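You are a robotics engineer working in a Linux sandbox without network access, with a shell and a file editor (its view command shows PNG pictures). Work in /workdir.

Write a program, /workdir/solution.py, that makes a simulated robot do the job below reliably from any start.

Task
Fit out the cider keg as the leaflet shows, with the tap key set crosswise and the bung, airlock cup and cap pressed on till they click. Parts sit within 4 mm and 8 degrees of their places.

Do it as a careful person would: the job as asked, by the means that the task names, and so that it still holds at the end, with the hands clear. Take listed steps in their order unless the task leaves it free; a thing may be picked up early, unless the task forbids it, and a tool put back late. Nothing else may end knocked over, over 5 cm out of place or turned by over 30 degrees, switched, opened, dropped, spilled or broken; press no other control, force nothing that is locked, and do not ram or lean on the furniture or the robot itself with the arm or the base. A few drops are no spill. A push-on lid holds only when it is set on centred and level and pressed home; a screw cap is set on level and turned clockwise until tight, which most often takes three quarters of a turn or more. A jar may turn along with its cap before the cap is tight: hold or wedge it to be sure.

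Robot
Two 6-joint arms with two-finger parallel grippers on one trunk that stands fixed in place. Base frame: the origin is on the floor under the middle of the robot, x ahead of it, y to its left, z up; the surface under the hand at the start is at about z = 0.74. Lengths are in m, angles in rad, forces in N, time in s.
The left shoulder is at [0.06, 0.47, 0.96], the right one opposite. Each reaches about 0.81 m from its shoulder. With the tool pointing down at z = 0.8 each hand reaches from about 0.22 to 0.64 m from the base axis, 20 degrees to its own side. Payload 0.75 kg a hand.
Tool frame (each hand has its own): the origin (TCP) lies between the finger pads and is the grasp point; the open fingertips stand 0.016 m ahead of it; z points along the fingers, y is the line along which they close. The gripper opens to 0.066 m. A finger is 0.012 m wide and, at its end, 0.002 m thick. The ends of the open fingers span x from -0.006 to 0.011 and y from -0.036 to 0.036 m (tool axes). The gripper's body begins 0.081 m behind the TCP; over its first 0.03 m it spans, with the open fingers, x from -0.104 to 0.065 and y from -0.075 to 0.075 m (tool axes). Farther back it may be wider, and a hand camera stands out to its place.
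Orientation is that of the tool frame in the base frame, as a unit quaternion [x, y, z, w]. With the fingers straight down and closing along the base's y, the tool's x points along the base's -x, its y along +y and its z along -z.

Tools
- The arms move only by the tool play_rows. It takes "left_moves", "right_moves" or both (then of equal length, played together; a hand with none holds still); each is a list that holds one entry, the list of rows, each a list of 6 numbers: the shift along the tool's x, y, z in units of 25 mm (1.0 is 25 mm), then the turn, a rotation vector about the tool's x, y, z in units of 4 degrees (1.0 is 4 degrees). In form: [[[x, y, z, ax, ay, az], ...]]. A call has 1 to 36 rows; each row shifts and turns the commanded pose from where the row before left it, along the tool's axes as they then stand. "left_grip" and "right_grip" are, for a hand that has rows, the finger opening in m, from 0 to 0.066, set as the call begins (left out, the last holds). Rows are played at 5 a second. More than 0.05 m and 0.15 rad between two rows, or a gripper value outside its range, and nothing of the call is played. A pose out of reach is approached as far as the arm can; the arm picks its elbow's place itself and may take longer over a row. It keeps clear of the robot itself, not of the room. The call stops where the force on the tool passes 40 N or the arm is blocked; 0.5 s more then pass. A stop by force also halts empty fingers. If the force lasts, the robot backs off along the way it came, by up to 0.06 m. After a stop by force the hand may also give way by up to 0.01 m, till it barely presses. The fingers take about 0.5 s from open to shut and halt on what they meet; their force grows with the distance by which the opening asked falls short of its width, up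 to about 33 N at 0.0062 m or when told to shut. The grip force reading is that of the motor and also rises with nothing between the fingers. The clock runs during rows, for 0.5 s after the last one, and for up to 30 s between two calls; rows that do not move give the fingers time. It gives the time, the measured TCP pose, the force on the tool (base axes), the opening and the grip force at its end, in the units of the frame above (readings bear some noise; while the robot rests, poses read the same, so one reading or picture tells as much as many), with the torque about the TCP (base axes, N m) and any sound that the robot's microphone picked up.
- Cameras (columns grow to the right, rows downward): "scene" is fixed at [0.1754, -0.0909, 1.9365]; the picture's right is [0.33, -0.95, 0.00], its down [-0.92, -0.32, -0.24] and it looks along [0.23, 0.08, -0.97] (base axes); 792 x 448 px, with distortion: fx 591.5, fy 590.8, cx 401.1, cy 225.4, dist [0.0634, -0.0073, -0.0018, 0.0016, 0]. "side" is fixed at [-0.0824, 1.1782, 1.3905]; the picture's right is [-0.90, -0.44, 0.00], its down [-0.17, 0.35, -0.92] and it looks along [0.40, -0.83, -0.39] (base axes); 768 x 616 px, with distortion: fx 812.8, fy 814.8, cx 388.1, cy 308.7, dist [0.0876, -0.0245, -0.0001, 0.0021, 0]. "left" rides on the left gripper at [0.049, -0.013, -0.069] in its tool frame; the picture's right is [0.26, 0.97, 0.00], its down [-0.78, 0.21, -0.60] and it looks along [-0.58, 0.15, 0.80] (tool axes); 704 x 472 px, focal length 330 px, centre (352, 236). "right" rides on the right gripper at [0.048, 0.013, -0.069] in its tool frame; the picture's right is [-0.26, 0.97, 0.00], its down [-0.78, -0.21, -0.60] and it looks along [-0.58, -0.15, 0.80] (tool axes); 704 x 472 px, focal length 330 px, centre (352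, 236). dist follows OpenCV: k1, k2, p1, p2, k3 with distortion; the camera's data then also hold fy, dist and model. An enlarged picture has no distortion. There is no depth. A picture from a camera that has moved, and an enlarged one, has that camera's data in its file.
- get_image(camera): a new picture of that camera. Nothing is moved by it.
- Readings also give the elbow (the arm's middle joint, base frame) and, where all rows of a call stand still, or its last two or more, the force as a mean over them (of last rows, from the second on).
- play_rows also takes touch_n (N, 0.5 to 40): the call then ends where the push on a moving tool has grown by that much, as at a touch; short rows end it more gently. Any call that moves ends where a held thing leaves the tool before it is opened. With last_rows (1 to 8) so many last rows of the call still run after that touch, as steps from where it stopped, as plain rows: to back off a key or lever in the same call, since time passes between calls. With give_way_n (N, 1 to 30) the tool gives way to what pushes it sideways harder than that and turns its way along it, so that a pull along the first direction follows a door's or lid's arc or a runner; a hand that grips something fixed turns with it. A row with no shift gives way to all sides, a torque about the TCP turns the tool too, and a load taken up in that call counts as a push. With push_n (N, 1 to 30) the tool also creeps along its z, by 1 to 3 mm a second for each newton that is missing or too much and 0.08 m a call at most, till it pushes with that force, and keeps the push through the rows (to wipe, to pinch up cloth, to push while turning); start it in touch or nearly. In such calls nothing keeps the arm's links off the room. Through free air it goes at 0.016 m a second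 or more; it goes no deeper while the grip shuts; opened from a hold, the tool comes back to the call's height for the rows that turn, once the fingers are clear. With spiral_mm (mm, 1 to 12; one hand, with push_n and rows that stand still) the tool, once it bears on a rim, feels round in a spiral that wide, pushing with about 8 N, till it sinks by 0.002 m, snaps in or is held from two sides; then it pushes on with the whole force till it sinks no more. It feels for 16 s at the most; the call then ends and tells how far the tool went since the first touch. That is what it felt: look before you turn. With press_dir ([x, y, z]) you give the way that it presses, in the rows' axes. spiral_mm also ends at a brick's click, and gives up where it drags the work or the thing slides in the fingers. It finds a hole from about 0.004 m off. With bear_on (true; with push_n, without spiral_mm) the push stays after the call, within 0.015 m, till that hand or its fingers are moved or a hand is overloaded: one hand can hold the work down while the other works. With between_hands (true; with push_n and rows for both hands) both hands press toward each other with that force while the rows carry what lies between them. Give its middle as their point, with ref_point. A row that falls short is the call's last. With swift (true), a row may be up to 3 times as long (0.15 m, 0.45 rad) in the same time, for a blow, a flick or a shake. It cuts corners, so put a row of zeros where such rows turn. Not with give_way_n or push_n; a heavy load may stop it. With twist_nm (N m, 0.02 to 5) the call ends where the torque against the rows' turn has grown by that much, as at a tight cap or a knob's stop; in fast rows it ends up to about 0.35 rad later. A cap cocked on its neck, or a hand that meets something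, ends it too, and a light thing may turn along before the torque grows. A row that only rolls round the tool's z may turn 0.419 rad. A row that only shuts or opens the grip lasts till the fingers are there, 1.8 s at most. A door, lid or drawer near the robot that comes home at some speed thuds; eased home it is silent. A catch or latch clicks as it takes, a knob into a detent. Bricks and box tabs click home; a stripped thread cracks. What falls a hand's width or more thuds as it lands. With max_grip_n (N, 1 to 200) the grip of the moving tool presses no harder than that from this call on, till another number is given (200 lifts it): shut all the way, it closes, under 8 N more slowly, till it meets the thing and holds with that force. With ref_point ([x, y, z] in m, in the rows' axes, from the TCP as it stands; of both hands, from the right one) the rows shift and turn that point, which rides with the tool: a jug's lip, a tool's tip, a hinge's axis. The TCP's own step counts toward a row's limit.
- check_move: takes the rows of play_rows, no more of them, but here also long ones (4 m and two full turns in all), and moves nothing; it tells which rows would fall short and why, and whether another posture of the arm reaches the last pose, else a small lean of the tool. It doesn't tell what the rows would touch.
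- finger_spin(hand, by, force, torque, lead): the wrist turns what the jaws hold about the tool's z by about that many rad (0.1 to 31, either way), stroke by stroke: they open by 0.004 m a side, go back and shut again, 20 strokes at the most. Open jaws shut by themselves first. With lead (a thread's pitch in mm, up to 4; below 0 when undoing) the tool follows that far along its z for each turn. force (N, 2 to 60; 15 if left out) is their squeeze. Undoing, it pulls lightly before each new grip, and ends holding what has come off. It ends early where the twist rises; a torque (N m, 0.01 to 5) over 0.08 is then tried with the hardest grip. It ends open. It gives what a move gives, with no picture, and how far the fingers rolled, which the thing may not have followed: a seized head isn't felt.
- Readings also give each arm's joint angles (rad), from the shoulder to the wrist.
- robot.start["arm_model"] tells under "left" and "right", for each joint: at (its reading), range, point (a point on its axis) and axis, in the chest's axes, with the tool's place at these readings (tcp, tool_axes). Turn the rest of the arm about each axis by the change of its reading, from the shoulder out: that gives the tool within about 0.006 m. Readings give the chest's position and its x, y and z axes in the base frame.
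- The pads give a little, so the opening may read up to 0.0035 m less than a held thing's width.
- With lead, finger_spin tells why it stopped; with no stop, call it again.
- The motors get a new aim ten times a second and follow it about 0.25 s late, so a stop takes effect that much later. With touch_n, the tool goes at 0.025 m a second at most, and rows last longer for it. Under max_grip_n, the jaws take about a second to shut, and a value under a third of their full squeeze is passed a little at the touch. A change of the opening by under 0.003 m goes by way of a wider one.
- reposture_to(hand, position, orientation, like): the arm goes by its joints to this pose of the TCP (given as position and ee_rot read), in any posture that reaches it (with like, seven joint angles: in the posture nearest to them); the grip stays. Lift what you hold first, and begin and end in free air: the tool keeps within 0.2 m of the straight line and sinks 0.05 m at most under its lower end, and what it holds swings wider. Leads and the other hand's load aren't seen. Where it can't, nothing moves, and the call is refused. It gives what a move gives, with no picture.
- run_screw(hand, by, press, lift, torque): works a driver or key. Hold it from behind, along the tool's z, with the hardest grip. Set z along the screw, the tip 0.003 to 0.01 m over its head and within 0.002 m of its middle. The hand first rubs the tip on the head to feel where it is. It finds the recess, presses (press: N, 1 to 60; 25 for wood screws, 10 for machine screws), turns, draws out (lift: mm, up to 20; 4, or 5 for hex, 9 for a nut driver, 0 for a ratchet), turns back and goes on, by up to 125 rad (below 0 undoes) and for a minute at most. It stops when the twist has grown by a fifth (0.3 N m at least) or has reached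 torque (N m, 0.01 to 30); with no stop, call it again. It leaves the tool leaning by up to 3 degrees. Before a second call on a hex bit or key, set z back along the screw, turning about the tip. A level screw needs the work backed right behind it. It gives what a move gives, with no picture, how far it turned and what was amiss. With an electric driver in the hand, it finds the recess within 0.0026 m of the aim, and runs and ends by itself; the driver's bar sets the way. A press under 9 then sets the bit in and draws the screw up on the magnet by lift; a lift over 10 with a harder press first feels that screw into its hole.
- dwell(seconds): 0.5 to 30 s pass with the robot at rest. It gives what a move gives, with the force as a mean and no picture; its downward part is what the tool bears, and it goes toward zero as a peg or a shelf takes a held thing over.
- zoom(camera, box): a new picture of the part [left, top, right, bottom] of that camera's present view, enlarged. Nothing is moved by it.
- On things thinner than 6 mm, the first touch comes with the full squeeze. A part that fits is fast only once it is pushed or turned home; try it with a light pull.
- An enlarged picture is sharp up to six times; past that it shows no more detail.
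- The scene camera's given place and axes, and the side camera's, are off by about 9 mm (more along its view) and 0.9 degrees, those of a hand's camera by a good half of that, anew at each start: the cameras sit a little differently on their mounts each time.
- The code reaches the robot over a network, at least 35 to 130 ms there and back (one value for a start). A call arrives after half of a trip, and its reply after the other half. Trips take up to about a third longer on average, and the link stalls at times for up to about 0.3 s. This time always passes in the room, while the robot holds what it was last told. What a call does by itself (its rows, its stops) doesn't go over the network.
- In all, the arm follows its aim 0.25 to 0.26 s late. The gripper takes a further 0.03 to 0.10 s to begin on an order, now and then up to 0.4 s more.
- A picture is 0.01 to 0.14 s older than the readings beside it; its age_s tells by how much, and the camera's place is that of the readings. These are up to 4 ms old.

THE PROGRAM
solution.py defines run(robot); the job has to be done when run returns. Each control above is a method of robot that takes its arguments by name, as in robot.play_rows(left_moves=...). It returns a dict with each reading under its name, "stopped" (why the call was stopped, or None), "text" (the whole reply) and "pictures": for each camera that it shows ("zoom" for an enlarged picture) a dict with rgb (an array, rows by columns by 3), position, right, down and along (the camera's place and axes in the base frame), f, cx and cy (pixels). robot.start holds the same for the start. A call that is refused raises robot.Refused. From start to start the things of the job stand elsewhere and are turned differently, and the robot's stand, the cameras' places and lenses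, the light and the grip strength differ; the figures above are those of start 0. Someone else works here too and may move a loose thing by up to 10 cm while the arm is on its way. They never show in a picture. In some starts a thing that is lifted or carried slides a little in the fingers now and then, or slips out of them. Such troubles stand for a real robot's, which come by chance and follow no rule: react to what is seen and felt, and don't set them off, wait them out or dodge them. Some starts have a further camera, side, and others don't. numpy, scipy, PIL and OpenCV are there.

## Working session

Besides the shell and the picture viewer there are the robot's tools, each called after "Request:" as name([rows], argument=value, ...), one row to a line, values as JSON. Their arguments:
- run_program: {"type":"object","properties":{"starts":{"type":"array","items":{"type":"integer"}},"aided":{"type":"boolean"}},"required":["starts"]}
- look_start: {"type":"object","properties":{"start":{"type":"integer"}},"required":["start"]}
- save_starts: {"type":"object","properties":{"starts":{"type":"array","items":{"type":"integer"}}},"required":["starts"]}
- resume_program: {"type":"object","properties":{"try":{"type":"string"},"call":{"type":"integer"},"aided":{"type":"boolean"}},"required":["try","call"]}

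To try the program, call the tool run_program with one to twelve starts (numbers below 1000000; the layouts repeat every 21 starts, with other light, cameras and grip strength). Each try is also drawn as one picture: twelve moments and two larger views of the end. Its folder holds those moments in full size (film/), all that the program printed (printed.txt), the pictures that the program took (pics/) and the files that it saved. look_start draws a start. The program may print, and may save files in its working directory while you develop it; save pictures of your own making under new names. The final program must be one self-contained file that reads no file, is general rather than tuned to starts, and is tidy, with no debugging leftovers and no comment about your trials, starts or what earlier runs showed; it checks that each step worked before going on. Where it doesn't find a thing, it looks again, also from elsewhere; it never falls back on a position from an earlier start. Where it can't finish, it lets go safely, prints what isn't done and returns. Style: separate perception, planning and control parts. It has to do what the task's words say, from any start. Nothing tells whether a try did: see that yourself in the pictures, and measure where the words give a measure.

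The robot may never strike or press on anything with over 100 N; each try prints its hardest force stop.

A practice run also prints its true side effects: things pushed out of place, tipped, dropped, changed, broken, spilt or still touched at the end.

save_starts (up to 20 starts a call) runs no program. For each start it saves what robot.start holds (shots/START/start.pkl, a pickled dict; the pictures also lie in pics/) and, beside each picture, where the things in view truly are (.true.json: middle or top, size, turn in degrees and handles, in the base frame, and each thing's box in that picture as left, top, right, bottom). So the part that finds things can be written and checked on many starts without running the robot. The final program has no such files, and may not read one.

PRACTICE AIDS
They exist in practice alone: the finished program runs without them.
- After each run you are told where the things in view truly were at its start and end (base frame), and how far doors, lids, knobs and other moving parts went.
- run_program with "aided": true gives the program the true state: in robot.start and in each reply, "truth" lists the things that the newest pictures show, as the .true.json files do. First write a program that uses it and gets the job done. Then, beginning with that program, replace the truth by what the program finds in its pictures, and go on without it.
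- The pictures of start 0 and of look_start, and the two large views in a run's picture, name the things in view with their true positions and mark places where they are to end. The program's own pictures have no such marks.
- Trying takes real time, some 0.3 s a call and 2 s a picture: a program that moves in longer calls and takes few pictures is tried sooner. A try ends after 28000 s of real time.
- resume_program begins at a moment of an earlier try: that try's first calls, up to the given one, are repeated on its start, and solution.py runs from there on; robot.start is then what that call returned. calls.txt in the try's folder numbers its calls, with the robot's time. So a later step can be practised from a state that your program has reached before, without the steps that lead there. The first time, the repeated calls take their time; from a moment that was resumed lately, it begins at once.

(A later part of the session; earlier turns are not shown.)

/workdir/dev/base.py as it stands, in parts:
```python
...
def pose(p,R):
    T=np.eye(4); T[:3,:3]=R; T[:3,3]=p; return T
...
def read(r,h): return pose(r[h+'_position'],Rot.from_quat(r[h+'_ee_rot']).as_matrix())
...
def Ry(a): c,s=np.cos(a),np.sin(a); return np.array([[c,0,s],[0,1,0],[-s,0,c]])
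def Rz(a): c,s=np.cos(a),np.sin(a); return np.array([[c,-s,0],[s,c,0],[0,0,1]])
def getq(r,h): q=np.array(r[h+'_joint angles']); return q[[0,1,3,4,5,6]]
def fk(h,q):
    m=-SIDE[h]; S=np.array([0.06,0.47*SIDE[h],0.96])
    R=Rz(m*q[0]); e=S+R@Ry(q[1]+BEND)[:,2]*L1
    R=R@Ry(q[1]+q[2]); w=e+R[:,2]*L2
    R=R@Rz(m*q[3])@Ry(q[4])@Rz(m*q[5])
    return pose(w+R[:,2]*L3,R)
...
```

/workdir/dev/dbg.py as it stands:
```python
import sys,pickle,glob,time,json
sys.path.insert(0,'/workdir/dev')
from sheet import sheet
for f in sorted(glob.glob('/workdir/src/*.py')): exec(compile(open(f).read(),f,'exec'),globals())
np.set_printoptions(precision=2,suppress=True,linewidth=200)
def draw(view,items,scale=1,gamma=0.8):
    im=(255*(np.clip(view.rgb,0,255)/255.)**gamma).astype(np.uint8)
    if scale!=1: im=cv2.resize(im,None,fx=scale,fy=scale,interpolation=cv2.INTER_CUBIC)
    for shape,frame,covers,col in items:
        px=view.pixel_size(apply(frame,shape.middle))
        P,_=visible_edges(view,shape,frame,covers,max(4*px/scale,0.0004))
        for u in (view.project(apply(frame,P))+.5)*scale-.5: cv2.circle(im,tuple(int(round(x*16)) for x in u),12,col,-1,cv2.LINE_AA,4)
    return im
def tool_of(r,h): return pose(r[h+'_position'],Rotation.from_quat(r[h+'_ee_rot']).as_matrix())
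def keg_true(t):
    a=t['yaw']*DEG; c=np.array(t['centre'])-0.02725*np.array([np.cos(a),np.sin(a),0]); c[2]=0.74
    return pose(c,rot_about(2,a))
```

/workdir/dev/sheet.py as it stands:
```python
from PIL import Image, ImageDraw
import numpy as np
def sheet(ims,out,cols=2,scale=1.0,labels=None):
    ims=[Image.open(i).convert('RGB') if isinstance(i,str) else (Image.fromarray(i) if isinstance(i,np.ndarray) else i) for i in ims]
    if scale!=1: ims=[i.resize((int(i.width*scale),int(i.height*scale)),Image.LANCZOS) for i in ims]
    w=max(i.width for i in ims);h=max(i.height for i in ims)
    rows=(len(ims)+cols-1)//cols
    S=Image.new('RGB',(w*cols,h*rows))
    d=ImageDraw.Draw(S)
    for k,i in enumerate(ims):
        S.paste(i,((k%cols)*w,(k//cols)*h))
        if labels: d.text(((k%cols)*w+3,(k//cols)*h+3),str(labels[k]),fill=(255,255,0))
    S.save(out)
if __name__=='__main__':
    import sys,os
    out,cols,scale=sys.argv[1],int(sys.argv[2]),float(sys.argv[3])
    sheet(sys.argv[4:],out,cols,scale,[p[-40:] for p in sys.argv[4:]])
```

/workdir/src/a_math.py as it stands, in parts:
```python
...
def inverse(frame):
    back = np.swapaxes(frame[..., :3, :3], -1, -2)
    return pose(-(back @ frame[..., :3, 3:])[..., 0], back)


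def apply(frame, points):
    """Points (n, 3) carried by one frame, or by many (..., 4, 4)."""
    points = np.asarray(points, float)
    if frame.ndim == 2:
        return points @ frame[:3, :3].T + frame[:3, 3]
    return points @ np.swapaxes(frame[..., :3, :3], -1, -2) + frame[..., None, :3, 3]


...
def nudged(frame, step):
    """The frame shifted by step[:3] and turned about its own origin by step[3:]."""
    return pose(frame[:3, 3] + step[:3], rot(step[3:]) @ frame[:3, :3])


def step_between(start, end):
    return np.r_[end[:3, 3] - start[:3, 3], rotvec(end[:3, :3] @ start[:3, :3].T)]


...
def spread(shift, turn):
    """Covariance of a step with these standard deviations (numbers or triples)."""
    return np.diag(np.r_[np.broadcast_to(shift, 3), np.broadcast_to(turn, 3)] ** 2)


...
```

```bash
cd /workdir && cat > /tmp/t3.py <<'EOF'
exec(open('/workdir/dev/dbg.py').read())
import base
from scipy.optimize import least_squares
P,obs=pickle.load(open('/tmp/kegba.pkl','rb'))
for s,h in ((0,'left'),(10,'left')):
    print(s,h)
    for o in [o for o in obs if o['s']==s and o['h']==h]:
        tool=tool_of(o['r'],h); true=o['T0']@inverse(o['T'])@tool
        e=step_between(tool,true); R=tool[:3,:3]
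        print(np.round(base.getq(o['r'],h),2),'base',np.round(e[:3]*1000,1),np.round(e[3:]/DEG,1),'tool',np.round(R.T@e[:3]*1000,1),np.round(R.T@e[3:]/DEG,1))
EOF
python3 /tmp/t3.py
```

```text
0 left
[ 1.3  -0.94  2.72 -0.77  0.65  0.93] base [-2.3 -2.9  7.3] [-2.   2.6  0.6] tool [-6.3 -3.2 -4.1] [ 1.5  0.4 -3. ]
[ 0.7   0.12  1.47  0.13  1.35 -0.42] base [ 1.7 -7.9  7.1] [-1.6  1.4  1.9] tool [-9.3 -2.2 -4.9] [ 1.5 -0.9 -2.3]
[ 0.43 -0.24  2.2   0.72  0.78 -1.07] base [ 4.  -3.  11.3] [-1.3  1.6  2.1] tool [-10.8   1.3  -5.8] [ 0.2 -0.7 -2.9]
[ 0.64  0.28  1.31  0.19  1.43 -0.84] base [-0.5 -8.4  6.9] [-1.1  1.2  2.2] tool [-9.6 -1.6 -4.9] [ 0.8 -1.  -2.3]
[ 1.26  0.44  1.3  -0.65  1.44  1.72] base [ 3.  -1.2  4.7] [-2.6  0.7  1.2] tool [-4.7 -2.3 -2.3] [ 1.   1.5 -2.3]
[ 1.4  -0.54  2.25 -0.64  1.07  0.62] base [-3.  -5.5  5.6] [-1.9  2.4  1. ] tool [-6.1 -3.7 -4.4] [ 1.9  0.4 -2.6]
[ 0.56  0.37  1.36  0.38  1.33 -0.99] base [ 0.6 -7.5  8.5] [-0.7  1.3  2.3] tool [-10.   -1.2  -5.3] [ 0.5 -1.  -2.5]
[ 1.21  0.28  1.14 -0.34  1.63  1.17] base [ 4.8 -4.3  4.1] [-2.2  1.1  1.4] tool [-6.  -4.2 -2.4] [ 1.6  1.2 -2. ]
[-0.01  0.09  1.76  0.78  1.43 -2.03] base [ 0.2 -1.9 10.1] [-0.5  1.   2.1] tool [-8.1  2.  -5.9] [-0.9 -0.4 -2.2]
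[ 0.94  0.43  1.24 -0.22  1.36  0.94] base [ 5.7 -4.   4.8] [-2.4  0.9  1.9] tool [-6.8 -3.7 -3.4] [ 1.9  0.9 -2.3]
[ 1.71 -0.19  2.18 -0.99  1.16  2.14] base [0.8 0.6 5.9] [-1.8  2.3  0.8] tool [-4.9 -0.9 -3.2] [ 0.3  1.8 -2.5]
[ 0.84  0.5   0.95 -0.02  1.67  0.39] base [ 5.2 -7.   3.9] [-1.8  1.   1.9] tool [-7.8 -4.1 -3.7] [ 2.   0.1 -1.9]
[ 0.78  0.38  1.23  0.03  1.45 -0.42] base [ 0.8 -9.4  5.4] [-1.4  1.2  2.1] tool [-9.4 -2.7 -4.6] [ 1.4 -0.8 -2.3]
[ 0.24  0.13  1.47  0.52  1.52 -1.52] base [-0.2 -5.3  9.3] [-0.8  0.9  2. ] tool [-9.2  0.6 -5.5] [-0.3 -1.  -2.1]
[ 0.98  0.09  1.42 -0.14  1.45  0.35] base [ 2.9 -7.6  4.9] [-1.9  1.3  1.8] tool [-7.8 -4.2 -3.6] [ 1.9  0.1 -2.2]
[ 0.91  0.42  1.13 -0.11  1.51  0.76] base [ 5.5 -5.   4.4] [-2.1  0.9  1.9] tool [-6.7 -4.1 -3.6] [ 2.   0.6 -2.2]
[ 0.82  0.61  0.87 -0.02  1.66  1.24] base [ 7.7 -0.9  3.9] [-2.2  0.6  2. ] tool [-6.7 -4.  -3.8] [ 1.7  1.4 -2. ]
[ 0.73  0.11  1.47  0.09  1.36 -0.48] base [ 0.7 -8.8  6.9] [-1.5  1.3  2. ] tool [-9.8 -2.5 -4.9] [ 1.2 -0.9 -2.3]
[ 1.13 -0.21  2.25 -0.8   0.56  1.51] base [ 1.9 -2.   7.8] [-2.4  2.   1.2] tool [-6.7 -3.3 -3.7] [ 1.1  0.9 -3. ]
[0.81 0.26 1.36 0.01 1.34 0.15] base [ 3.8 -7.9  5.8] [-1.8  1.3  2. ] tool [-8.8 -4.1 -4.2] [ 1.8 -0.2 -2.3]
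[ 0.75  0.27  1.12  0.06  1.68 -0.41] base [ 0.6 -9.6  5.4] [-1.3  1.1  1.8] tool [-9.6 -3.3 -4.5] [ 1.3 -0.8 -1.9]
[ 1.47  0.54  1.01 -0.7   1.75  1.67] base [ 3.3 -1.8  4.3] [-2.4  1.   0.8] tool [-4.9 -2.4 -1.6] [ 1.1  1.6 -1.8]
10 left
[ 1.14  0.45  1.1  -0.39  1.    0.12] base [ 1.6 15.2 -4. ] [ 1.7  4.  -1. ] tool [13.8  7.4 -1.9] [3.3 3.  0.1]
[ 1.34  0.64  0.98 -0.77  0.98  1.47] base [ 5.4 13.4 -5.6] [2.6 3.7 0.5] tool [-0.1 15.4  2. ] [-2.3  3.9  0.1]
[ 1.08  0.89  0.58 -0.32  0.94  0.83] base [ 2.4 11.8 -2.4] [ 1.2  3.8 -1.4] tool [ 1.5 12.  -2.5] [ 0.6  4.2 -0.1]
[ 1.13  0.7   1.07 -0.58  0.65  1.01] base [ 6.1 15.3 -4.7] [1.8 3.1 0.7] tool [ 3.1 16.9 -0.5] [-0.9  3.4 -0.9]
[ 1.    0.52  1.09 -0.07  0.84  0.22] base [ 0.7 12.4  0.2] [ 0.5  3.5 -1.6] tool [ 6.2  8.8 -6.2] [ 2.6  2.8 -0.4]
[ 0.5   0.7   0.76  0.71  1.31 -1.16] base [-0.4 13.2  9.9] [-2.8  0.5 -3.6] tool [  2.   -0.5 -16.4] [ 2.8 -2.9  2.1]
[ 0.7   0.25  1.73  0.91  0.49 -1.31] base [3.3 9.9 5.9] [-2.   1.2 -1.1] tool [ 1.3  6.6 -9.9] [ 1.8 -1.7 -0.8]
[ 0.8   0.48  1.43  0.74  0.45 -0.84] base [ 2.7 10.6  3.6] [-1.5  1.6 -1.2] tool [ 1.8  6.8 -9.2] [ 2.2 -0.6 -0.9]
[ 0.58  0.56  1.27  0.97  0.84 -1.37] base [ 2.6 10.9  9.6] [-3.  -0.  -1.6] tool [ -1.8   4.1 -14.1] [ 1.5 -3.   0.6]
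[ 0.73  0.58  1.16  0.62  0.72 -1.1 ] base [ 2.7 11.7  5.1] [-1.5  1.7 -1.9] tool [  4.4   5.2 -11.2] [ 2.5 -1.6 -0.3]
[ 0.65  0.31  1.56  0.89  0.72 -0.72] base [ 3.3  9.1 10.7] [-2.7  1.2 -2. ] tool [ -5.5   2.8 -13.1] [ 3.4 -0.7 -0.2]
[ 0.86  0.57  1.16  0.3   0.61 -0.44] base [ 1.5 12.8  1.1] [-0.6  2.4 -1.5] tool [ 6.7  7.  -8.6] [ 2.7  0.4 -0.7]
[ 1.08  0.28  1.63 -0.54  0.46  0.22] base [ 5.4 17.4 -5. ] [1.8 2.4 1.4] tool [15.7 10.2 -2.9] [ 0.6  3.  -1.2]
[ 1.08  0.74  0.78 -0.3   0.91  0.52] base [ 2.3 13.2 -2.7] [ 1.2  3.8 -1.3] tool [ 6.1 11.9 -3. ] [ 1.8  3.8 -0.2]
[0.94 0.44 1.18 0.14 0.82 0.24] base [-0.2 10.6  3.2] [-0.2  3.1 -2. ] tool [ 2.4  6.5 -8.6] [ 2.6  2.7 -0.3]
[0.93 0.3  1.48 0.24 0.56 0.23] base [1.5 9.8 3.5] [-0.1  2.8 -1.4] tool [-0.5  6.5 -8.3] [ 1.7  2.4 -0.9]
[ 0.83  0.78  0.82  0.38  0.8  -0.27] base [ 0.6 12.4  4. ] [-1.   2.3 -2.4] tool [  3.4   6.1 -11. ] [ 3.3  0.8 -0.2]
[ 0.83  0.77  0.68  0.25  1.07 -0.46] base [-0.1 13.5  3.3] [-0.9  2.8 -3.1] tool [  8.1   4.5 -10.3] [4.2 0.  0.7]
[ 0.75  0.74  0.64  0.39  1.23 -0.27] base [-1.4 12.2  7.3] [-1.6  2.3 -3.9] tool [  4.5   2.8 -13.2] [4.5 0.6 1.6]
[ 0.46  0.68  0.98  0.84  1.19 -1.41] base [ 1.6 12.9 10.6] [-3.6  0.1 -2.6] tool [  0.4   1.2 -16.7] [ 1.8 -3.8  1.7]
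[ 0.59  0.41  1.52  0.94  0.71 -1.55] base [-4.  11.4  8.3] [-3.6 -3.6 -1.6] tool [  0.7  -1.3 -14.6] [-1.3 -4.2  3.1]
[ 1.19  0.69  0.83 -0.48  0.99  0.8 ] base [ 2.2 13.5 -4.6] [ 1.8  3.9 -0.8] tool [ 6.3 13.  -0.8] [0.7 4.3 0.1]
```

```bash
cd /workdir && cat > /tmp/t4.py <<'EOF'
exec(open('/workdir/dev/dbg.py').read())
import base
from scipy.optimize import least_squares
P,obs=pickle.load(open('/tmp/kegba.pkl','rb'))
def chain(h,q):
    m=-SIDES[h]; S=np.array([0.06,0.47*SIDES[h],0.96]); Rz,Ry=base.Rz,base.Ry
    R1=Rz(m*q[0]); e=S+R1@Ry(q[1]+base.BEND)[:,2]*base.L1; R2=R1@Ry(q[1]+q[2]); w=e+R2[:,2]*base.L2
    R3=R2@Rz(m*q[3]); R=R3@Ry(q[4])@Rz(m*q[5])
    return np.array([S,S,e,w,w,w]),np.array([m*UP,R1[:,1],R1[:,1],m*R2[:,2],R3[:,1],m*R[:,2]]),pose(w+R[:,2]*base.L3,R)
def grav(h,q):
    p,a,T=chain(h,q); g=np.array([0,0,-9.81]); tau=np.zeros(6)
    for mass,c,n in ((0.8,p[1]+0.68*(p[2]-p[1]),2),(0.32,p[2]+0.35*(p[3]-p[2]),3),(0.41,p[2]+0.85*(p[3]-p[2]),4),(0.12,apply(T,[0,0,-0.16]),5),(0.6,apply(T,[-0.012,0,-0.105]),6)):
        tau[:n]+=np.sum(a[:n]*np.cross(c-p[:n],mass*g),1)
    return tau
for mode in ('offset','sag','sag+backlash'):
  print(mode)
  for s in (0,7,10):
    for h in SIDES:
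        O=[o for o in obs if o['s']==s and o['h']==h]
        dat=[]
        for o in O:
            q=base.getq(o['r'],h); tool=tool_of(o['r'],h); Ai=o['_'][0]
            side=SIDES[h]
            dat.append((q,o['cam'],grav(h,q),o['T'],np.linalg.cholesky(np.linalg.inv(Ai+spread(.0003,.001))).T))
        mount0=np.mean([inverse(tool_of(o['r'],h))@o['cam'] for o in O],0); mount0[:3,:3]=Rotation.from_matrix(mount0[:3,:3]).as_matrix()
        sig=np.r_[[.04]*6,[.005]*3,[.008]*3,[.0005]*3,.005,[.01,.01,.01,.05,.05,.05] if mode!='offset' else [1e-7]*6,[.01]*6 if 'back' in mode else [1e-7]*6]
        def errs(x):
            out=[]
            for q,cam,tau,T,L in dat:
                qt=q+x[:6]+x[16:22]*tau+x[22:28]*np.tanh(tau/0.03)
                camt=base.fk(h,qt)@inverse(base.fk(h,q))@cam@inverse(mount0)@nudged(mount0,x[6:12])
                K=nudged(O[0]['T0'],np.r_[x[12:15],0,0,x[15]])
                out.append(step_between(T,cam@inverse(camt)@K))
            return np.array(out)
        def res(x): return np.r_[np.concatenate([d[4]@e for d,e in zip(dat,errs(x))]),x/sig]
        r=least_squares(res,np.zeros(len(sig)),x_scale=sig,loss='soft_l1',f_scale=2); x=r.x; e=errs(x)
        print(s,h[0],len(O),'cost %.0f'%r.cost,'mad',np.round(1.48*np.median(np.abs(e),0)*np.r_[[1000]*3,[1/DEG]*3],2),'off',np.round(x[:6]/DEG,1),'mnt',np.round(x[6:9]*1000,1),np.round(x[9:12]/DEG,1))
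        if mode!='offset': print('      sag deg/Nm',np.round(x[16:22]/DEG,2),'bl',np.round(x[22:28]/DEG,2))
EOF
python3 /tmp/t4.py
```

```text
offset
0 l 22 cost 16 mad [0.37 0.22 0.25 0.07 0.06 0.04] off [-0.3  0.  -0.1  1.3 -0.7  1.9] mnt [-7.3 -2.  -3.6] [ 0.5  0.3 -0. ]
0 r 22 cost 18 mad [0.3  0.29 0.31 0.11 0.11 0.06] off [ 1.  -0.1  0.  -3.3  0.4  0.7] mnt [ 2. -0.  0.] [-0.1  0.4  0. ]
7 l 17 cost 67 mad [0.42 0.41 0.41 0.09 0.13 0.08] off [ 0.5  0.3 -0.2 -2.4  1.1 -4.3] mnt [-3.7 -0.   2.5] [-0.6  0.   0.2]
7 r 22 cost 50 mad [0.67 0.62 0.43 0.1  0.2  0.11] off [ 0.3 -0.2  0.4 -2.5  1.3  0.2] mnt [-2.2 -2.   0.7] [0.4 0.2 0. ]
10 l 22 cost 139 mad [0.59 0.7  0.45 0.08 0.35 0.11] off [-1.8  0.  -0.6  4.4  2.5 -3.5] mnt [ 3.5 -2.7 -3.8] [0.2 0.3 0.1]
10 r 22 cost 23 mad [0.53 0.45 0.23 0.08 0.24 0.07] off [-1.2 -0.1  0.1  3.3 -0.4 -0.4] mnt [ 2.5 -1.  -2.1] [-0.6 -0.1 -0. ]
sag
0 l 22 cost 14 mad [0.35 0.29 0.19 0.08 0.06 0.04] off [-0.3 -0.2 -0.2  1.3 -0.8  1.9] mnt [-7.4 -2.  -4.1] [ 0.5  0.4 -0. ]
      sag deg/Nm [ 0.    0.02  0.07 -0.11 -0.17  0.26] bl [-0. -0. -0. -0. -0.  0.]
0 r 22 cost 16 mad [0.38 0.23 0.3  0.1  0.11 0.05] off [ 1.   0.2 -0.3 -3.3  0.4  0.7] mnt [ 2.  -0.1  0.1] [-0.1  0.4  0. ]
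      sag deg/Nm [-0.   -0.02  0.07  0.02 -0.13 -0.55] bl [ 0.  0. -0.  0. -0. -0.]
7 l 17 cost 63 mad [0.3  0.41 0.29 0.1  0.13 0.08] off [ 0.6  0.8 -0.7 -2.4  1.3 -4.2] mnt [-3.6 -0.5  2.8] [-0.6 -0.   0.1]
      sag deg/Nm [ 0.   -0.04  0.05  0.03 -0.29 -0.08] bl [ 0.  0. -0. -0. -0. -0.]
7 r 22 cost 46 mad [0.51 0.44 0.38 0.1  0.17 0.1 ] off [ 0.4  0.1  0.9 -2.6  1.3  0.2] mnt [-2.1 -2.1  0.9] [0.4 0.1 0. ]
      sag deg/Nm [ 0.   -0.02 -0.2   0.12  0.45 -0.64] bl [ 0.  0.  0. -0.  0. -0.]
10 l 22 cost 138 mad [0.65 0.67 0.46 0.1  0.36 0.1 ] off [-1.8 -0.2 -0.   4.4  2.4 -3.5] mnt [ 3.6 -2.6 -3.1] [0.2 0.3 0.1]
      sag deg/Nm [ 0.    0.01 -0.12  0.2   0.26  0.09] bl [ 0. -0. -0. -0.  0.  0.]
10 r 22 cost 18 mad [0.41 0.45 0.24 0.09 0.2  0.08] off [-1.2 -0.4  0.4  3.4 -0.4 -0.3] mnt [ 2.4 -0.9 -2.7] [-0.6 -0.1 -0. ]
      sag deg/Nm [ 0.    0.02 -0.02 -0.03 -0.15  0.35] bl [ 0. -0.  0.  0.  0.  0.]
sag+backlash
0 l 22 cost 13 mad [0.35 0.2  0.15 0.08 0.05 0.04] off [-0.3 -0.2 -0.   1.3 -0.8  1.8] mnt [-7.3 -2.  -4. ] [ 0.5  0.4 -0.1]
      sag deg/Nm [-0.    0.02  0.01 -0.09 -0.06  0.06] bl [-0.   -0.03 -0.   -0.03 -0.03  0.04]
0 r 22 cost 16 mad [0.43 0.22 0.28 0.1  0.1  0.04] off [ 1.   0.2 -0.3 -3.3  0.4  0.7] mnt [ 1.9 -0.1  0.2] [-0.1  0.4  0. ]
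      sag deg/Nm [ 0.   -0.02  0.06 -0.01 -0.08 -0.03] bl [-0.    0.01 -0.02  0.02 -0.01 -0.06]
7 l 17 cost 63 mad [0.3  0.43 0.29 0.1  0.13 0.08] off [ 0.6  0.7 -0.7 -2.4  1.3 -4.2] mnt [-3.6 -0.5  2.8] [-0.6 -0.   0.1]
      sag deg/Nm [ 0.   -0.04  0.05  0.02 -0.24 -0.03] bl [-0.    0.05 -0.04 -0.01 -0.01 -0.01]
7 r 22 cost 43 mad [0.42 0.4  0.43 0.09 0.12 0.08] off [ 0.3  0.   0.5 -2.6  1.3  0.2] mnt [-1.9 -2.1  0.8] [0.3 0.2 0. ]
      sag deg/Nm [-0.   -0.02 -0.1   0.25  0.07 -0.07] bl [-0.    0.    0.03 -0.07  0.03 -0.1 ]
10 l 22 cost 137 mad [0.56 0.63 0.48 0.09 0.36 0.1 ] off [-1.8 -0.1 -0.3  4.4  2.3 -3.5] mnt [ 3.5 -2.6 -3.5] [0.2 0.3 0.1]
      sag deg/Nm [ 0.    0.01 -0.05  0.32  0.14  0.04] bl [ 0.   -0.01 -0.02 -0.06  0.14 -0.01]
10 r 22 cost 18 mad [0.4  0.48 0.23 0.09 0.2  0.08] off [-1.2 -0.4  0.3  3.4 -0.4 -0.3] mnt [ 2.4 -0.9 -2.7] [-0.6 -0.1 -0. ]
      sag deg/Nm [ 0.    0.02 -0.02 -0.05 -0.16  0.12] bl [-0.   -0.02  0.02  0.01  0.01  0.02]
```

```bash
cd /workdir; ls; ls src dev runs; wc -l src/*.py dev/*.py
```

```text
dev
pics
runs
shots
solution.py
src
start0
dev:
ba.py
base.py
dbg.py
e1.py
e2.py
e3.py
kegmodel.py
rect.py
sheet.py

runs:
001_start0
004_start0
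005_start0
005_start15
006_start0
006_start10
006_start7
007_start0
007_start10
007_start7

src:
a_math.py
c_vision.py
  227 src/a_math.py
  229 src/c_vision.py
   41 dev/ba.py
   83 dev/base.py
   17 dev/dbg.py
   17 dev/e1.py
   30 dev/e2.py
   34 dev/e3.py
   13 dev/kegmodel.py
   19 dev/rect.py
   17 dev/sheet.py
  727 total
```

```bash
cd /workdir; cat src/a_math.py src/c_vision.py
```

```text
"""Fits out a cider keg with two arms: tap key, thermometer, bung, airlock cup, bell and cap.

The file has five parts: geometry, perception, planning, control and the job itself.
Lengths are in metres, except in the shape tables, which are in millimetres.
"""
import functools
import itertools

import cv2
import numpy as np
from scipy.spatial import ConvexHull
from scipy.spatial.transform import Rotation

MM = 1e-3
DEG = np.pi / 180
UP = np.array([0.0, 0.0, 1.0])
TABLE_Z = 0.74
SIDES = {"left": 1.0, "right": -1.0}


# ======================================================================================
# Geometry: poses, solids and the shapes of the things
# ======================================================================================

def unit(v):
    return v / np.maximum(np.linalg.norm(v, axis=-1, keepdims=True), 1e-12)


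def rot(vector):
    return cv2.Rodrigues(np.array(vector, float))[0]


def rotvec(matrix):
    return Rotation.from_matrix(matrix).as_rotvec()


def rot_about(axis, angle):
    """Rotation matrices about the x (0), y (1) or z (2) axis, for one angle or many."""
    angle = np.asarray(angle, float)
    i, j = (axis + 1) % 3, (axis + 2) % 3
    out = np.zeros(angle.shape + (3, 3))
    out[..., axis, axis] = 1
    out[..., i, i] = out[..., j, j] = np.cos(angle)
    out[..., j, i], out[..., i, j] = np.sin(angle), -np.sin(angle)
    return out


def rot_between(a, b):
    """The shortest rotation that takes direction a to direction b."""
    axis = np.cross(unit(a), unit(b))
    return rot(unit(axis) * np.arctan2(np.linalg.norm(axis), unit(a) @ unit(b)))


def pose(position=(0, 0, 0), rotation=np.eye(3)):
    position, rotation = np.asarray(position, float), np.asarray(rotation, float)
    out = np.zeros(np.broadcast_shapes(position.shape[:-1], rotation.shape[:-2]) + (4, 4))
    out[..., :3, :3], out[..., :3, 3], out[..., 3, 3] = rotation, position, 1
    return out


def inverse(frame):
    back = np.swapaxes(frame[..., :3, :3], -1, -2)
    return pose(-(back @ frame[..., :3, 3:])[..., 0], back)


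def apply(frame, points):
    """Points (n, 3) carried by one frame, or by many (..., 4, 4)."""
    points = np.asarray(points, float)
    if frame.ndim == 2:
        return points @ frame[:3, :3].T + frame[:3, 3]
    return points @ np.swapaxes(frame[..., :3, :3], -1, -2) + frame[..., None, :3, 3]


def shifted(frame, by):
    return pose(frame[..., :3, 3] + by, frame[..., :3, :3])


def nudged(frame, step):
    """The frame shifted by step[:3] and turned about its own origin by step[3:]."""
    return pose(frame[:3, 3] + step[:3], rot(step[3:]) @ frame[:3, :3])


def step_between(start, end):
    return np.r_[end[:3, 3] - start[:3, 3], rotvec(end[:3, :3] @ start[:3, :3].T)]


def lever(arm):
    """Turns a step taken at one point into the same rigid step at that point + arm."""
    out = np.eye(6)
    out[:3, 3:] = np.cross(np.eye(3), arm).T
    return out


def spread(shift, turn):
    """Covariance of a step with these standard deviations (numbers or triples)."""
    return np.diag(np.r_[np.broadcast_to(shift, 3), np.broadcast_to(turn, 3)] ** 2)


def angle_between(a, b):
    return np.arccos(np.clip(np.sum(unit(a) * unit(b), -1), -1, 1))


def along_line(a, b, step):
    """Points between a and b, about step apart, and the line's direction at each."""
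    count = max(1, int(np.linalg.norm(b - a) / step))
    share = (np.arange(count)[:, None] + 0.5) / count
    return a + share * (b - a), np.tile(unit(b - a), (count, 1))


class Lathe:
    """A solid of revolution about the z axis of its frame.

    profile: its section as (radius, height) corners, from the bottom round the outside.
    rims: the circles that show as edges in a picture.
    """
    CELL, PAD = 0.25 * MM, 24 * MM

    def __init__(self, profile, rims=(), frame=np.eye(4)):
        self.profile = np.array(profile, float) * MM
        self.rims = np.array(rims, float).reshape(-1, 2) * MM
        self.frame, self.into = frame, inverse(frame)
        self.low = np.array([0, self.profile[:, 1].min() - self.PAD])
        self.high = self.profile.max(0) + self.PAD
        radius, height = self.profile[:, 0].max(), self.profile[:, 1]
        self.corners = apply(frame, list(itertools.product(
            (-radius, radius), (-radius, radius), (height.min(), height.max()))))

    def table(self):
        """The signed distance from the profile on a grid of radii and heights."""
        grid = np.stack(np.meshgrid(*(np.arange(a, b + 2 * self.CELL, self.CELL)
                                      for a, b in zip(self.low, self.high)), indexing="ij"), -1)
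        nearest, inside = np.full(grid.shape[:2], np.inf), np.zeros(grid.shape[:2], bool)
        for a, b in zip(self.profile, np.roll(self.profile, -1, 0)):
            if a[0] == b[0] == 0:
                continue
            share = np.clip((grid - a) @ (b - a) / ((b - a) @ (b - a)), 0, 1)
            nearest = np.minimum(nearest, np.linalg.norm(grid - a - share[..., None] * (b - a), axis=-1))
            if a[1] != b[1]:
                crossing = a[0] + (grid[..., 1] - a[1]) * (b[0] - a[0]) / (b[1] - a[1])
                inside ^= ((a[1] > grid[..., 1]) != (b[1] > grid[..., 1])) & (grid[..., 0] < crossing)
        return np.where(inside, -nearest, nearest)

    def distance(self, points):
        local = apply(self.into, points)
        radius, height = np.hypot(local[..., 0], local[..., 1]), local[..., 2]
        r, z = np.minimum(radius, self.high[0]), np.clip(height, self.low[1], self.high[1])
        i, j = (r / self.CELL + 0.5).astype(int), ((z - self.low[1]) / self.CELL + 0.5).astype(int)
        return self.table[i, j] + 0.8 * np.hypot(radius - r, height - z)

    def edges(self, eye, step):
        """Points and tangents of the rims and of the outline as seen from the eye."""
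        eye = apply(self.into, eye)
        found = []
        for radius, height in self.rims:
            turn = np.linspace(0, 2 * np.pi, max(8, int(2 * np.pi * radius / step)), endpoint=False)
            cos, sin = np.cos(turn), np.sin(turn)
            found.append((np.c_[radius * cos, radius * sin, height + 0 * cos], np.c_[-sin, cos, 0 * cos]))
        for (r0, z0), (r1, z1) in zip(self.profile, self.profile[1:]):
            if z1 - z0 < 2.5 * MM:
                continue
            cos = (r0 + (r1 - r0) * (eye[2] - z0) / (z1 - z0)) / max(np.hypot(*eye[:2]), 1e-9)
            for sign in (1, -1) if abs(cos) < 0.95 else ():
                turn = np.arctan2(eye[1], eye[0]) + sign * np.arccos(cos)
                out = np.array([np.cos(turn), np.sin(turn), 0])
                found.append(along_line(r0 * out + z0 * UP, r1 * out + z1 * UP, step))
        return [(apply(self.frame, p), t @ self.frame[:3, :3].T) for p, t in found]


class Hull:
    """A convex solid round its corners, with its edges rounded off if rounding is given.

    lines: the pairs of corners that show as edges in a picture.
    """

    def __init__(self, corners, lines=(), rounding=0):
        self.points, self.lines, self.rounding = np.array(corners, float) * MM, lines, rounding * MM
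        self.planes = np.unique(ConvexHull(self.points).equations.round(7), axis=0)
        self.corners = self.points + self.rounding * np.sign(self.points - self.points.mean(0))

    def distance(self, points):
        heights = points @ self.planes[:, :3].T + self.planes[:, 3]
        if not self.rounding:
            return heights.max(-1)
        return np.linalg.norm(np.maximum(heights, 0), axis=-1) + np.minimum(heights.max(-1), 0) - self.rounding

    def edges(self, eye, step):
        found = []
        for a, b in (self.points[list(line)] for line in self.lines):
            points, tangents = along_line(a, b, step)
            if not self.rounding:
                found.append((points, tangents))
                continue
            for side in unit(np.cross(b - a, eye - a)) * [[self.rounding], [-self.rounding]]:
                shown = self.distance(points + side) > -0.02 * MM
                found.append((points[shown] + side, tangents[shown]))
        return found


def box(xs, ys, zs, drawn=False, rounding=0):
    corners = list(itertools.product(*((a + rounding, b - rounding) for a, b in (xs, ys, zs))))
    lines = [(i, i | bit) for i in range(8) for bit in (1, 2, 4) if not i & bit]
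    return Hull(corners, lines if drawn else (), rounding)


class Shape:
    """A rigid thing made of solids."""

    def __init__(self, *solids):
        self.solids = solids
        corners = np.vstack([solid.corners for solid in solids])
        self.low, self.high = corners.min(0), corners.max(0)
        self.middle, self.radius = (self.low + self.high) / 2, np.linalg.norm(self.high - self.low) / 2

    def distance(self, points, within=np.inf):
        """Signed distance of the points from the surface, cut off at within."""
        out = np.full(points.shape[:-1], float(within))
        for solid in self.solids:
            low, high = solid.corners.min(0) - within, solid.corners.max(0) + within
            near = ((points > low) & (points < high)).all(-1)
            if near.any():
                out[near] = np.minimum(out[near], solid.distance(points[near]))
        return out

    def edges(self, eye, step):
        found = [pair for solid in self.solids for pair in solid.edges(eye, step)]
        return np.vstack([p for p, _ in found]), np.vstack([t for _, t in found])


# ======================================================================================
# Perception: pictures, edge matching and pose fitting
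# ======================================================================================

class View:
    """A picture without lens distortion and the pose of the camera that took it."""

    def __init__(self, rgb, frame, focal, centre):
        self.rgb, self.frame, self.focal = np.asarray(rgb, np.float32), frame, focal
        self.centre, self.size = np.array(centre, float), np.array(rgb.shape[1::-1])

    @classmethod
    def of(cls, picture):
        axes = np.array([picture["right"], picture["down"], picture["along"]]).T
        frame = pose(picture["position"], Rotation.from_matrix(axes).as_matrix())
        return cls(picture["rgb"], frame, picture["f"], (picture["cx"] - 0.5, picture["cy"] - 0.5))

    @property
    def eye(self):
        return self.frame[:3, 3]

    def at(self, frame):
        return View(self.rgb, frame, self.focal, self.centre)

    def project(self, points):
        local = (points - self.eye) @ self.frame[:3, :3]
        return local[..., :2] / np.maximum(local[..., 2:], 1e-6) * self.focal + self.centre

    def rays(self, pixels):
        flat = (np.asarray(pixels, float) - self.centre) / self.focal
        return np.concatenate([flat, np.ones_like(flat[..., :1])], -1) @ self.frame[:3, :3].T

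    def on_level(self, pixels, height):
        rays = self.rays(pixels)
        return self.eye + rays * (height - self.eye[2]) / np.minimum(rays[..., 2:], -1e-6)

    def contains(self, pixels, border=0):
        return ((pixels >= border) & (pixels <= self.size - 1 - border)).all(-1)

    def pixel_size(self, point):
        return max((point - self.eye) @ self.frame[:3, 2], 0.02) / self.focal

    def sample(self, pixels):
        return sample(self.rgb, pixels)

    def aimed(self, point, half_width, cell):
        """The picture as a camera turned to the point would have taken it, a pixel to a cell."""
        half = int(half_width / cell)
        turn = rot_between(self.frame[:3, 2], point - self.eye) @ self.frame[:3, :3]
        out = View(np.zeros((2 * half + 1, 2 * half + 1, 3)), pose(self.eye, turn),
                   np.linalg.norm(point - self.eye) / cell, (half, half))
        pixels = self.project(self.eye + out.rays(np.indices(out.size).T))
        shrink = cell / self.pixel_size(point)
        source = cv2.GaussianBlur(self.rgb, (0, 0), 0.4 * shrink) if shrink > 1.3 else self.rgb
        out.rgb = sample(source, pixels)
        return out, self.contains(pixels, 2)


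def sample(image, pixels):
    pixels = np.clip(pixels, -9, 3e4).astype(np.float32)
    return cv2.remap(image, pixels[..., 0], pixels[..., 1], cv2.INTER_LINEAR, borderMode=cv2.BORDER_REPLICATE)


RAY_STEPS = np.r_[0.8, 1.6, 2.6, np.arange(4, 30, 2.0), np.geomspace(30, 300, 24)] * MM


def hidden(points, eye, shape, frame, margin):
    """Which of the points the shape hides from the eye; a margin makes the shape fatter."""
    points, eye = apply(inverse(frame), points), apply(inverse(frame), eye)
    way, length = unit(eye - points), np.linalg.norm(eye - points, axis=1)
    if margin < 0:
        steps = np.tile(RAY_STEPS, (len(points), 1))
    else:
        nearest = np.sum((shape.middle - points) * way, 1)
        steps = nearest[:, None] + np.linspace(-1, 1, 48) * shape.radius
    steps = np.clip(steps, RAY_STEPS[0], length[:, None] - 3 * MM)
    trail = points[:, None] + steps[..., None] * way[:, None]
    return (shape.distance(trail, max(margin, 0) + MM) < margin).any(1)


def visible_edges(view, shape, frame, covers, step):
    """The shape's edges that the view shows: points and tangents in the shape's own frame.

    covers: (shape, frame, margin) of everything that may stand in front of it.
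    """
    points, tangents = shape.edges(apply(inverse(frame), view.eye), step)
    placed = apply(frame, points)
    keep = view.contains(view.project(placed), 3)
    keep &= np.linalg.norm(np.cross(unit(placed - view.eye), tangents @ frame[:3, :3].T), axis=1) > 0.25
    for cover in [(shape, frame, -0.25 * MM), *covers]:
        if keep.any():
            keep[keep] = ~hidden(placed[keep], view.eye, *cover)
    return points[keep], tangents[keep]


def edge_normals(view, frame, points, tangents):
    pixels = view.project(apply(frame, points))
    along = unit(view.project(apply(frame, points + 1e-4 * tangents)) - pixels)
    return pixels, along[:, ::-1] * [1, -1]


def find_edges(view, pixels, normals, reach, keep=4):
    """The clearest colour steps across each edge point: their offsets and strengths (0 to 1)."""
    offsets = np.arange(-np.ceil(reach) - 3, np.ceil(reach) + 3.1, 0.5)
    across = pixels[:, None] + offsets[:, None] * normals[:, None]
    along = normals[:, None, ::-1] * [1, -1]
    colour = sum(view.sample(across + slide * along) for slide in (-1.5, -0.5, 0.5, 1.5)) / 4
    colour = cv2.GaussianBlur(colour, (9, 1), 1.4)
    slope = np.linalg.norm(np.gradient(colour, 0.5, axis=1), axis=-1)
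    slope[~view.contains(across, 1)] = 0
    before, here, after = slope[:, :-2], slope[:, 1:-1], slope[:, 2:]
    contrast = here / (colour.mean(-1)[:, 1:-1] + 40) * ((here > before) & (here >= after) & (before * after > 0))
    exact = offsets[1:-1] + 0.25 * (after - before) / np.maximum(2 * here - before - after, 1e-6)
    strength = contrast ** 2 / (contrast ** 2 + 0.035 ** 2)
    best = np.argsort(-contrast * np.exp(-0.5 * (offsets[1:-1] / reach) ** 2), axis=1)[:, :keep]
    strength = np.take_along_axis(strength, best, 1)
    return np.where(strength > 0, np.take_along_axis(exact, best, 1), 0), strength


class EdgeMatch:
    """A shape's edge points in one view, with the colour steps that lie near them."""

    def __init__(self, view, shape, frame, covers, reach, count):
        self.view = view
        self.pixel = view.pixel_size(apply(frame, shape.middle))
        step = max(min(shape.radius, 0.5 * view.size[1] * self.pixel) * 12 / count, 2.5 * self.pixel)
        self.points, tangents = visible_edges(view, shape, frame, covers, step)
        if len(self.points):
            self.pixels, self.normals = edge_normals(view, frame, self.points, tangents)
            self.offsets, self.strength = find_edges(view, self.pixels, self.normals,
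                                                     np.clip(reach / self.pixel, 3, 40))

    def residuals(self, frame, blur):
        """How far each point is from its edge (pixels), how sure that is, and the Jacobian."""
        view, placed = self.view, apply(frame, self.points)
        moved = np.sum((view.project(placed) - self.pixels) * self.normals, 1)
        gaps = self.offsets - moved[:, None]
        weights = self.strength * np.exp(-0.5 * (gaps / blur) ** 2)
        total = weights.sum(1)
        local = (placed - view.eye) @ view.frame[:3, :3]
        slope = np.c_[self.normals, -np.sum(self.normals * local[:, :2], 1) / local[:, 2]]
        slope = (slope * view.focal / local[:, 2:]) @ view.frame[:3, :3].T
        jacobian = np.c_[slope, np.cross(placed - frame[:3, 3], slope)]
        return (weights * gaps).sum(1) / (total + 1e-9), total / (total + 0.15), jacobian

    def support(self, frame, tolerance):
        moved = np.sum((self.view.project(apply(frame, self.points)) - self.pixels) * self.normals, 1)
        return (self.strength * np.exp(-0.5 * ((self.offsets - moved[:, None]) / tolerance) ** 2)).max(1)


class Fit:
    """A fitted pose, its covariance, and the share of the expected edges that were found."""

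    def __init__(self, frame, covariance, score, count):
        self.frame, self.covariance, self.score, self.count = frame, covariance, score, count


def fit_pose(views, shape, start, prior, covariance, covers=(), reach=3 * MM, rounds=3, count=160):
    """Moves the shape from start till its edges lie on those of the views."""
    frame, stiffness = start, np.linalg.inv(covariance)
    for turn in range(rounds):
        width = reach * 0.45 ** turn
        matches = [EdgeMatch(view, shape, frame, covers, 1.5 * width, count) for view in views]
        matches = [match for match in matches if len(match.points) > 3]
        if not matches:
            return Fit(start, covariance, 0.0, 0)
        for share in (0.6, 0.5, 0.4, 0.3, 0.25, 0.2, 0.2):
            normal, pull = stiffness.copy(), stiffness @ step_between(frame, prior)
            for match in matches:
                blur = max(share * width / match.pixel, 0.7)
                gaps, weights, jacobian = match.residuals(frame, blur)
                weighted = jacobian.T * weights / (blur ** 2 + 0.5) / max(1.0, len(gaps) / 40)
                normal += weighted @ jacobian
                pull += weighted @ gaps
            frame = nudged(frame, np.linalg.solve(normal, pull))
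    support = np.concatenate([match.support(frame, max(1.0, 0.3 * MM / match.pixel)) for match in matches])
    return Fit(frame, np.linalg.inv(normal), support.mean(), len(support))


def edge_maps(rgb, directions=8):
    """For each direction, how clearly the picture has an edge with that normal (0 to 1)."""
    smooth = cv2.GaussianBlur(rgb, (0, 0), 0.8)
    scale = 1 / (8 * (smooth.mean(-1) + 40))
    dx, dy = cv2.Sobel(smooth, cv2.CV_32F, 1, 0), cv2.Sobel(smooth, cv2.CV_32F, 0, 1)
    xx, xy, yy = ((a * b).sum(-1) * scale ** 2 for a, b in ((dx, dx), (dx, dy), (dy, dy)))
    energy = xx + yy + 1e-9
    maps = []
    for turn in np.arange(directions) * np.pi / directions:
        cos, sin = float(np.cos(turn)), float(np.sin(turn))
        aligned = (xx * cos * cos + 2 * xy * cos * sin + yy * sin * sin) / energy
        maps.append(energy / (energy + 0.04 ** 2) * (aligned ** 4 - 0.27))
    return maps


def slide_template(maps, pixels, kinds, reach):
    """The mean of maps[kind] under the pixels, for every shift of up to reach pixels."""
    total, size = np.zeros((2 * reach + 1,) * 2, np.float32), 2 * reach + 1
    count = 0
    for (x, y), kind in zip(np.round(pixels).astype(int) - reach, kinds):
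        if min(x, y) >= 0 and max(x, y) + size <= len(maps[kind]):
            total += maps[kind][y:y + size, x:x + size]
            count += 1
    return total / max(count, 1)


def scan(view, shape, frames, reach, cell, covers=(), keep=3):
    """Slides the shape, in each of the poses, across the view by up to reach.

    Returns the best places as (score, pose); each pose is swung about the camera.
    """
    middle = apply(frames[0], shape.middle)
    distance = np.linalg.norm(middle - view.eye)
    aimed, valid = view.aimed(middle, reach + min(1.25 * shape.radius, 0.9 * distance) + 2 * cell, cell)
    maps, steps = [m * valid for m in edge_maps(aimed.rgb)], int(reach / cell)
    found = []
    for frame in frames:
        points, tangents = visible_edges(view, shape, frame, covers, max(2 * cell, shape.radius / 16))
        if len(points) < 8:
            continue
        pixels, normals = edge_normals(aimed, frame, points, tangents)
        kinds = np.round(np.arctan2(normals[:, 1], normals[:, 0]) * len(maps) / np.pi).astype(int) % len(maps)
        score = slide_template(maps, pixels, kinds, steps)
        peaks = np.argwhere(score >= cv2.dilate(score, np.ones((7, 7))))
        for y, x in peaks[np.argsort(-score[tuple(peaks.T)])[:keep]]:
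            swing = rot_between(middle - view.eye, aimed.rays(aimed.centre + (x - steps, y - steps)))
            found.append((score[y, x], pose(view.eye, swing) @ shifted(frame, -view.eye)))
    return sorted(found, key=lambda item: -item[0])[:keep]
```

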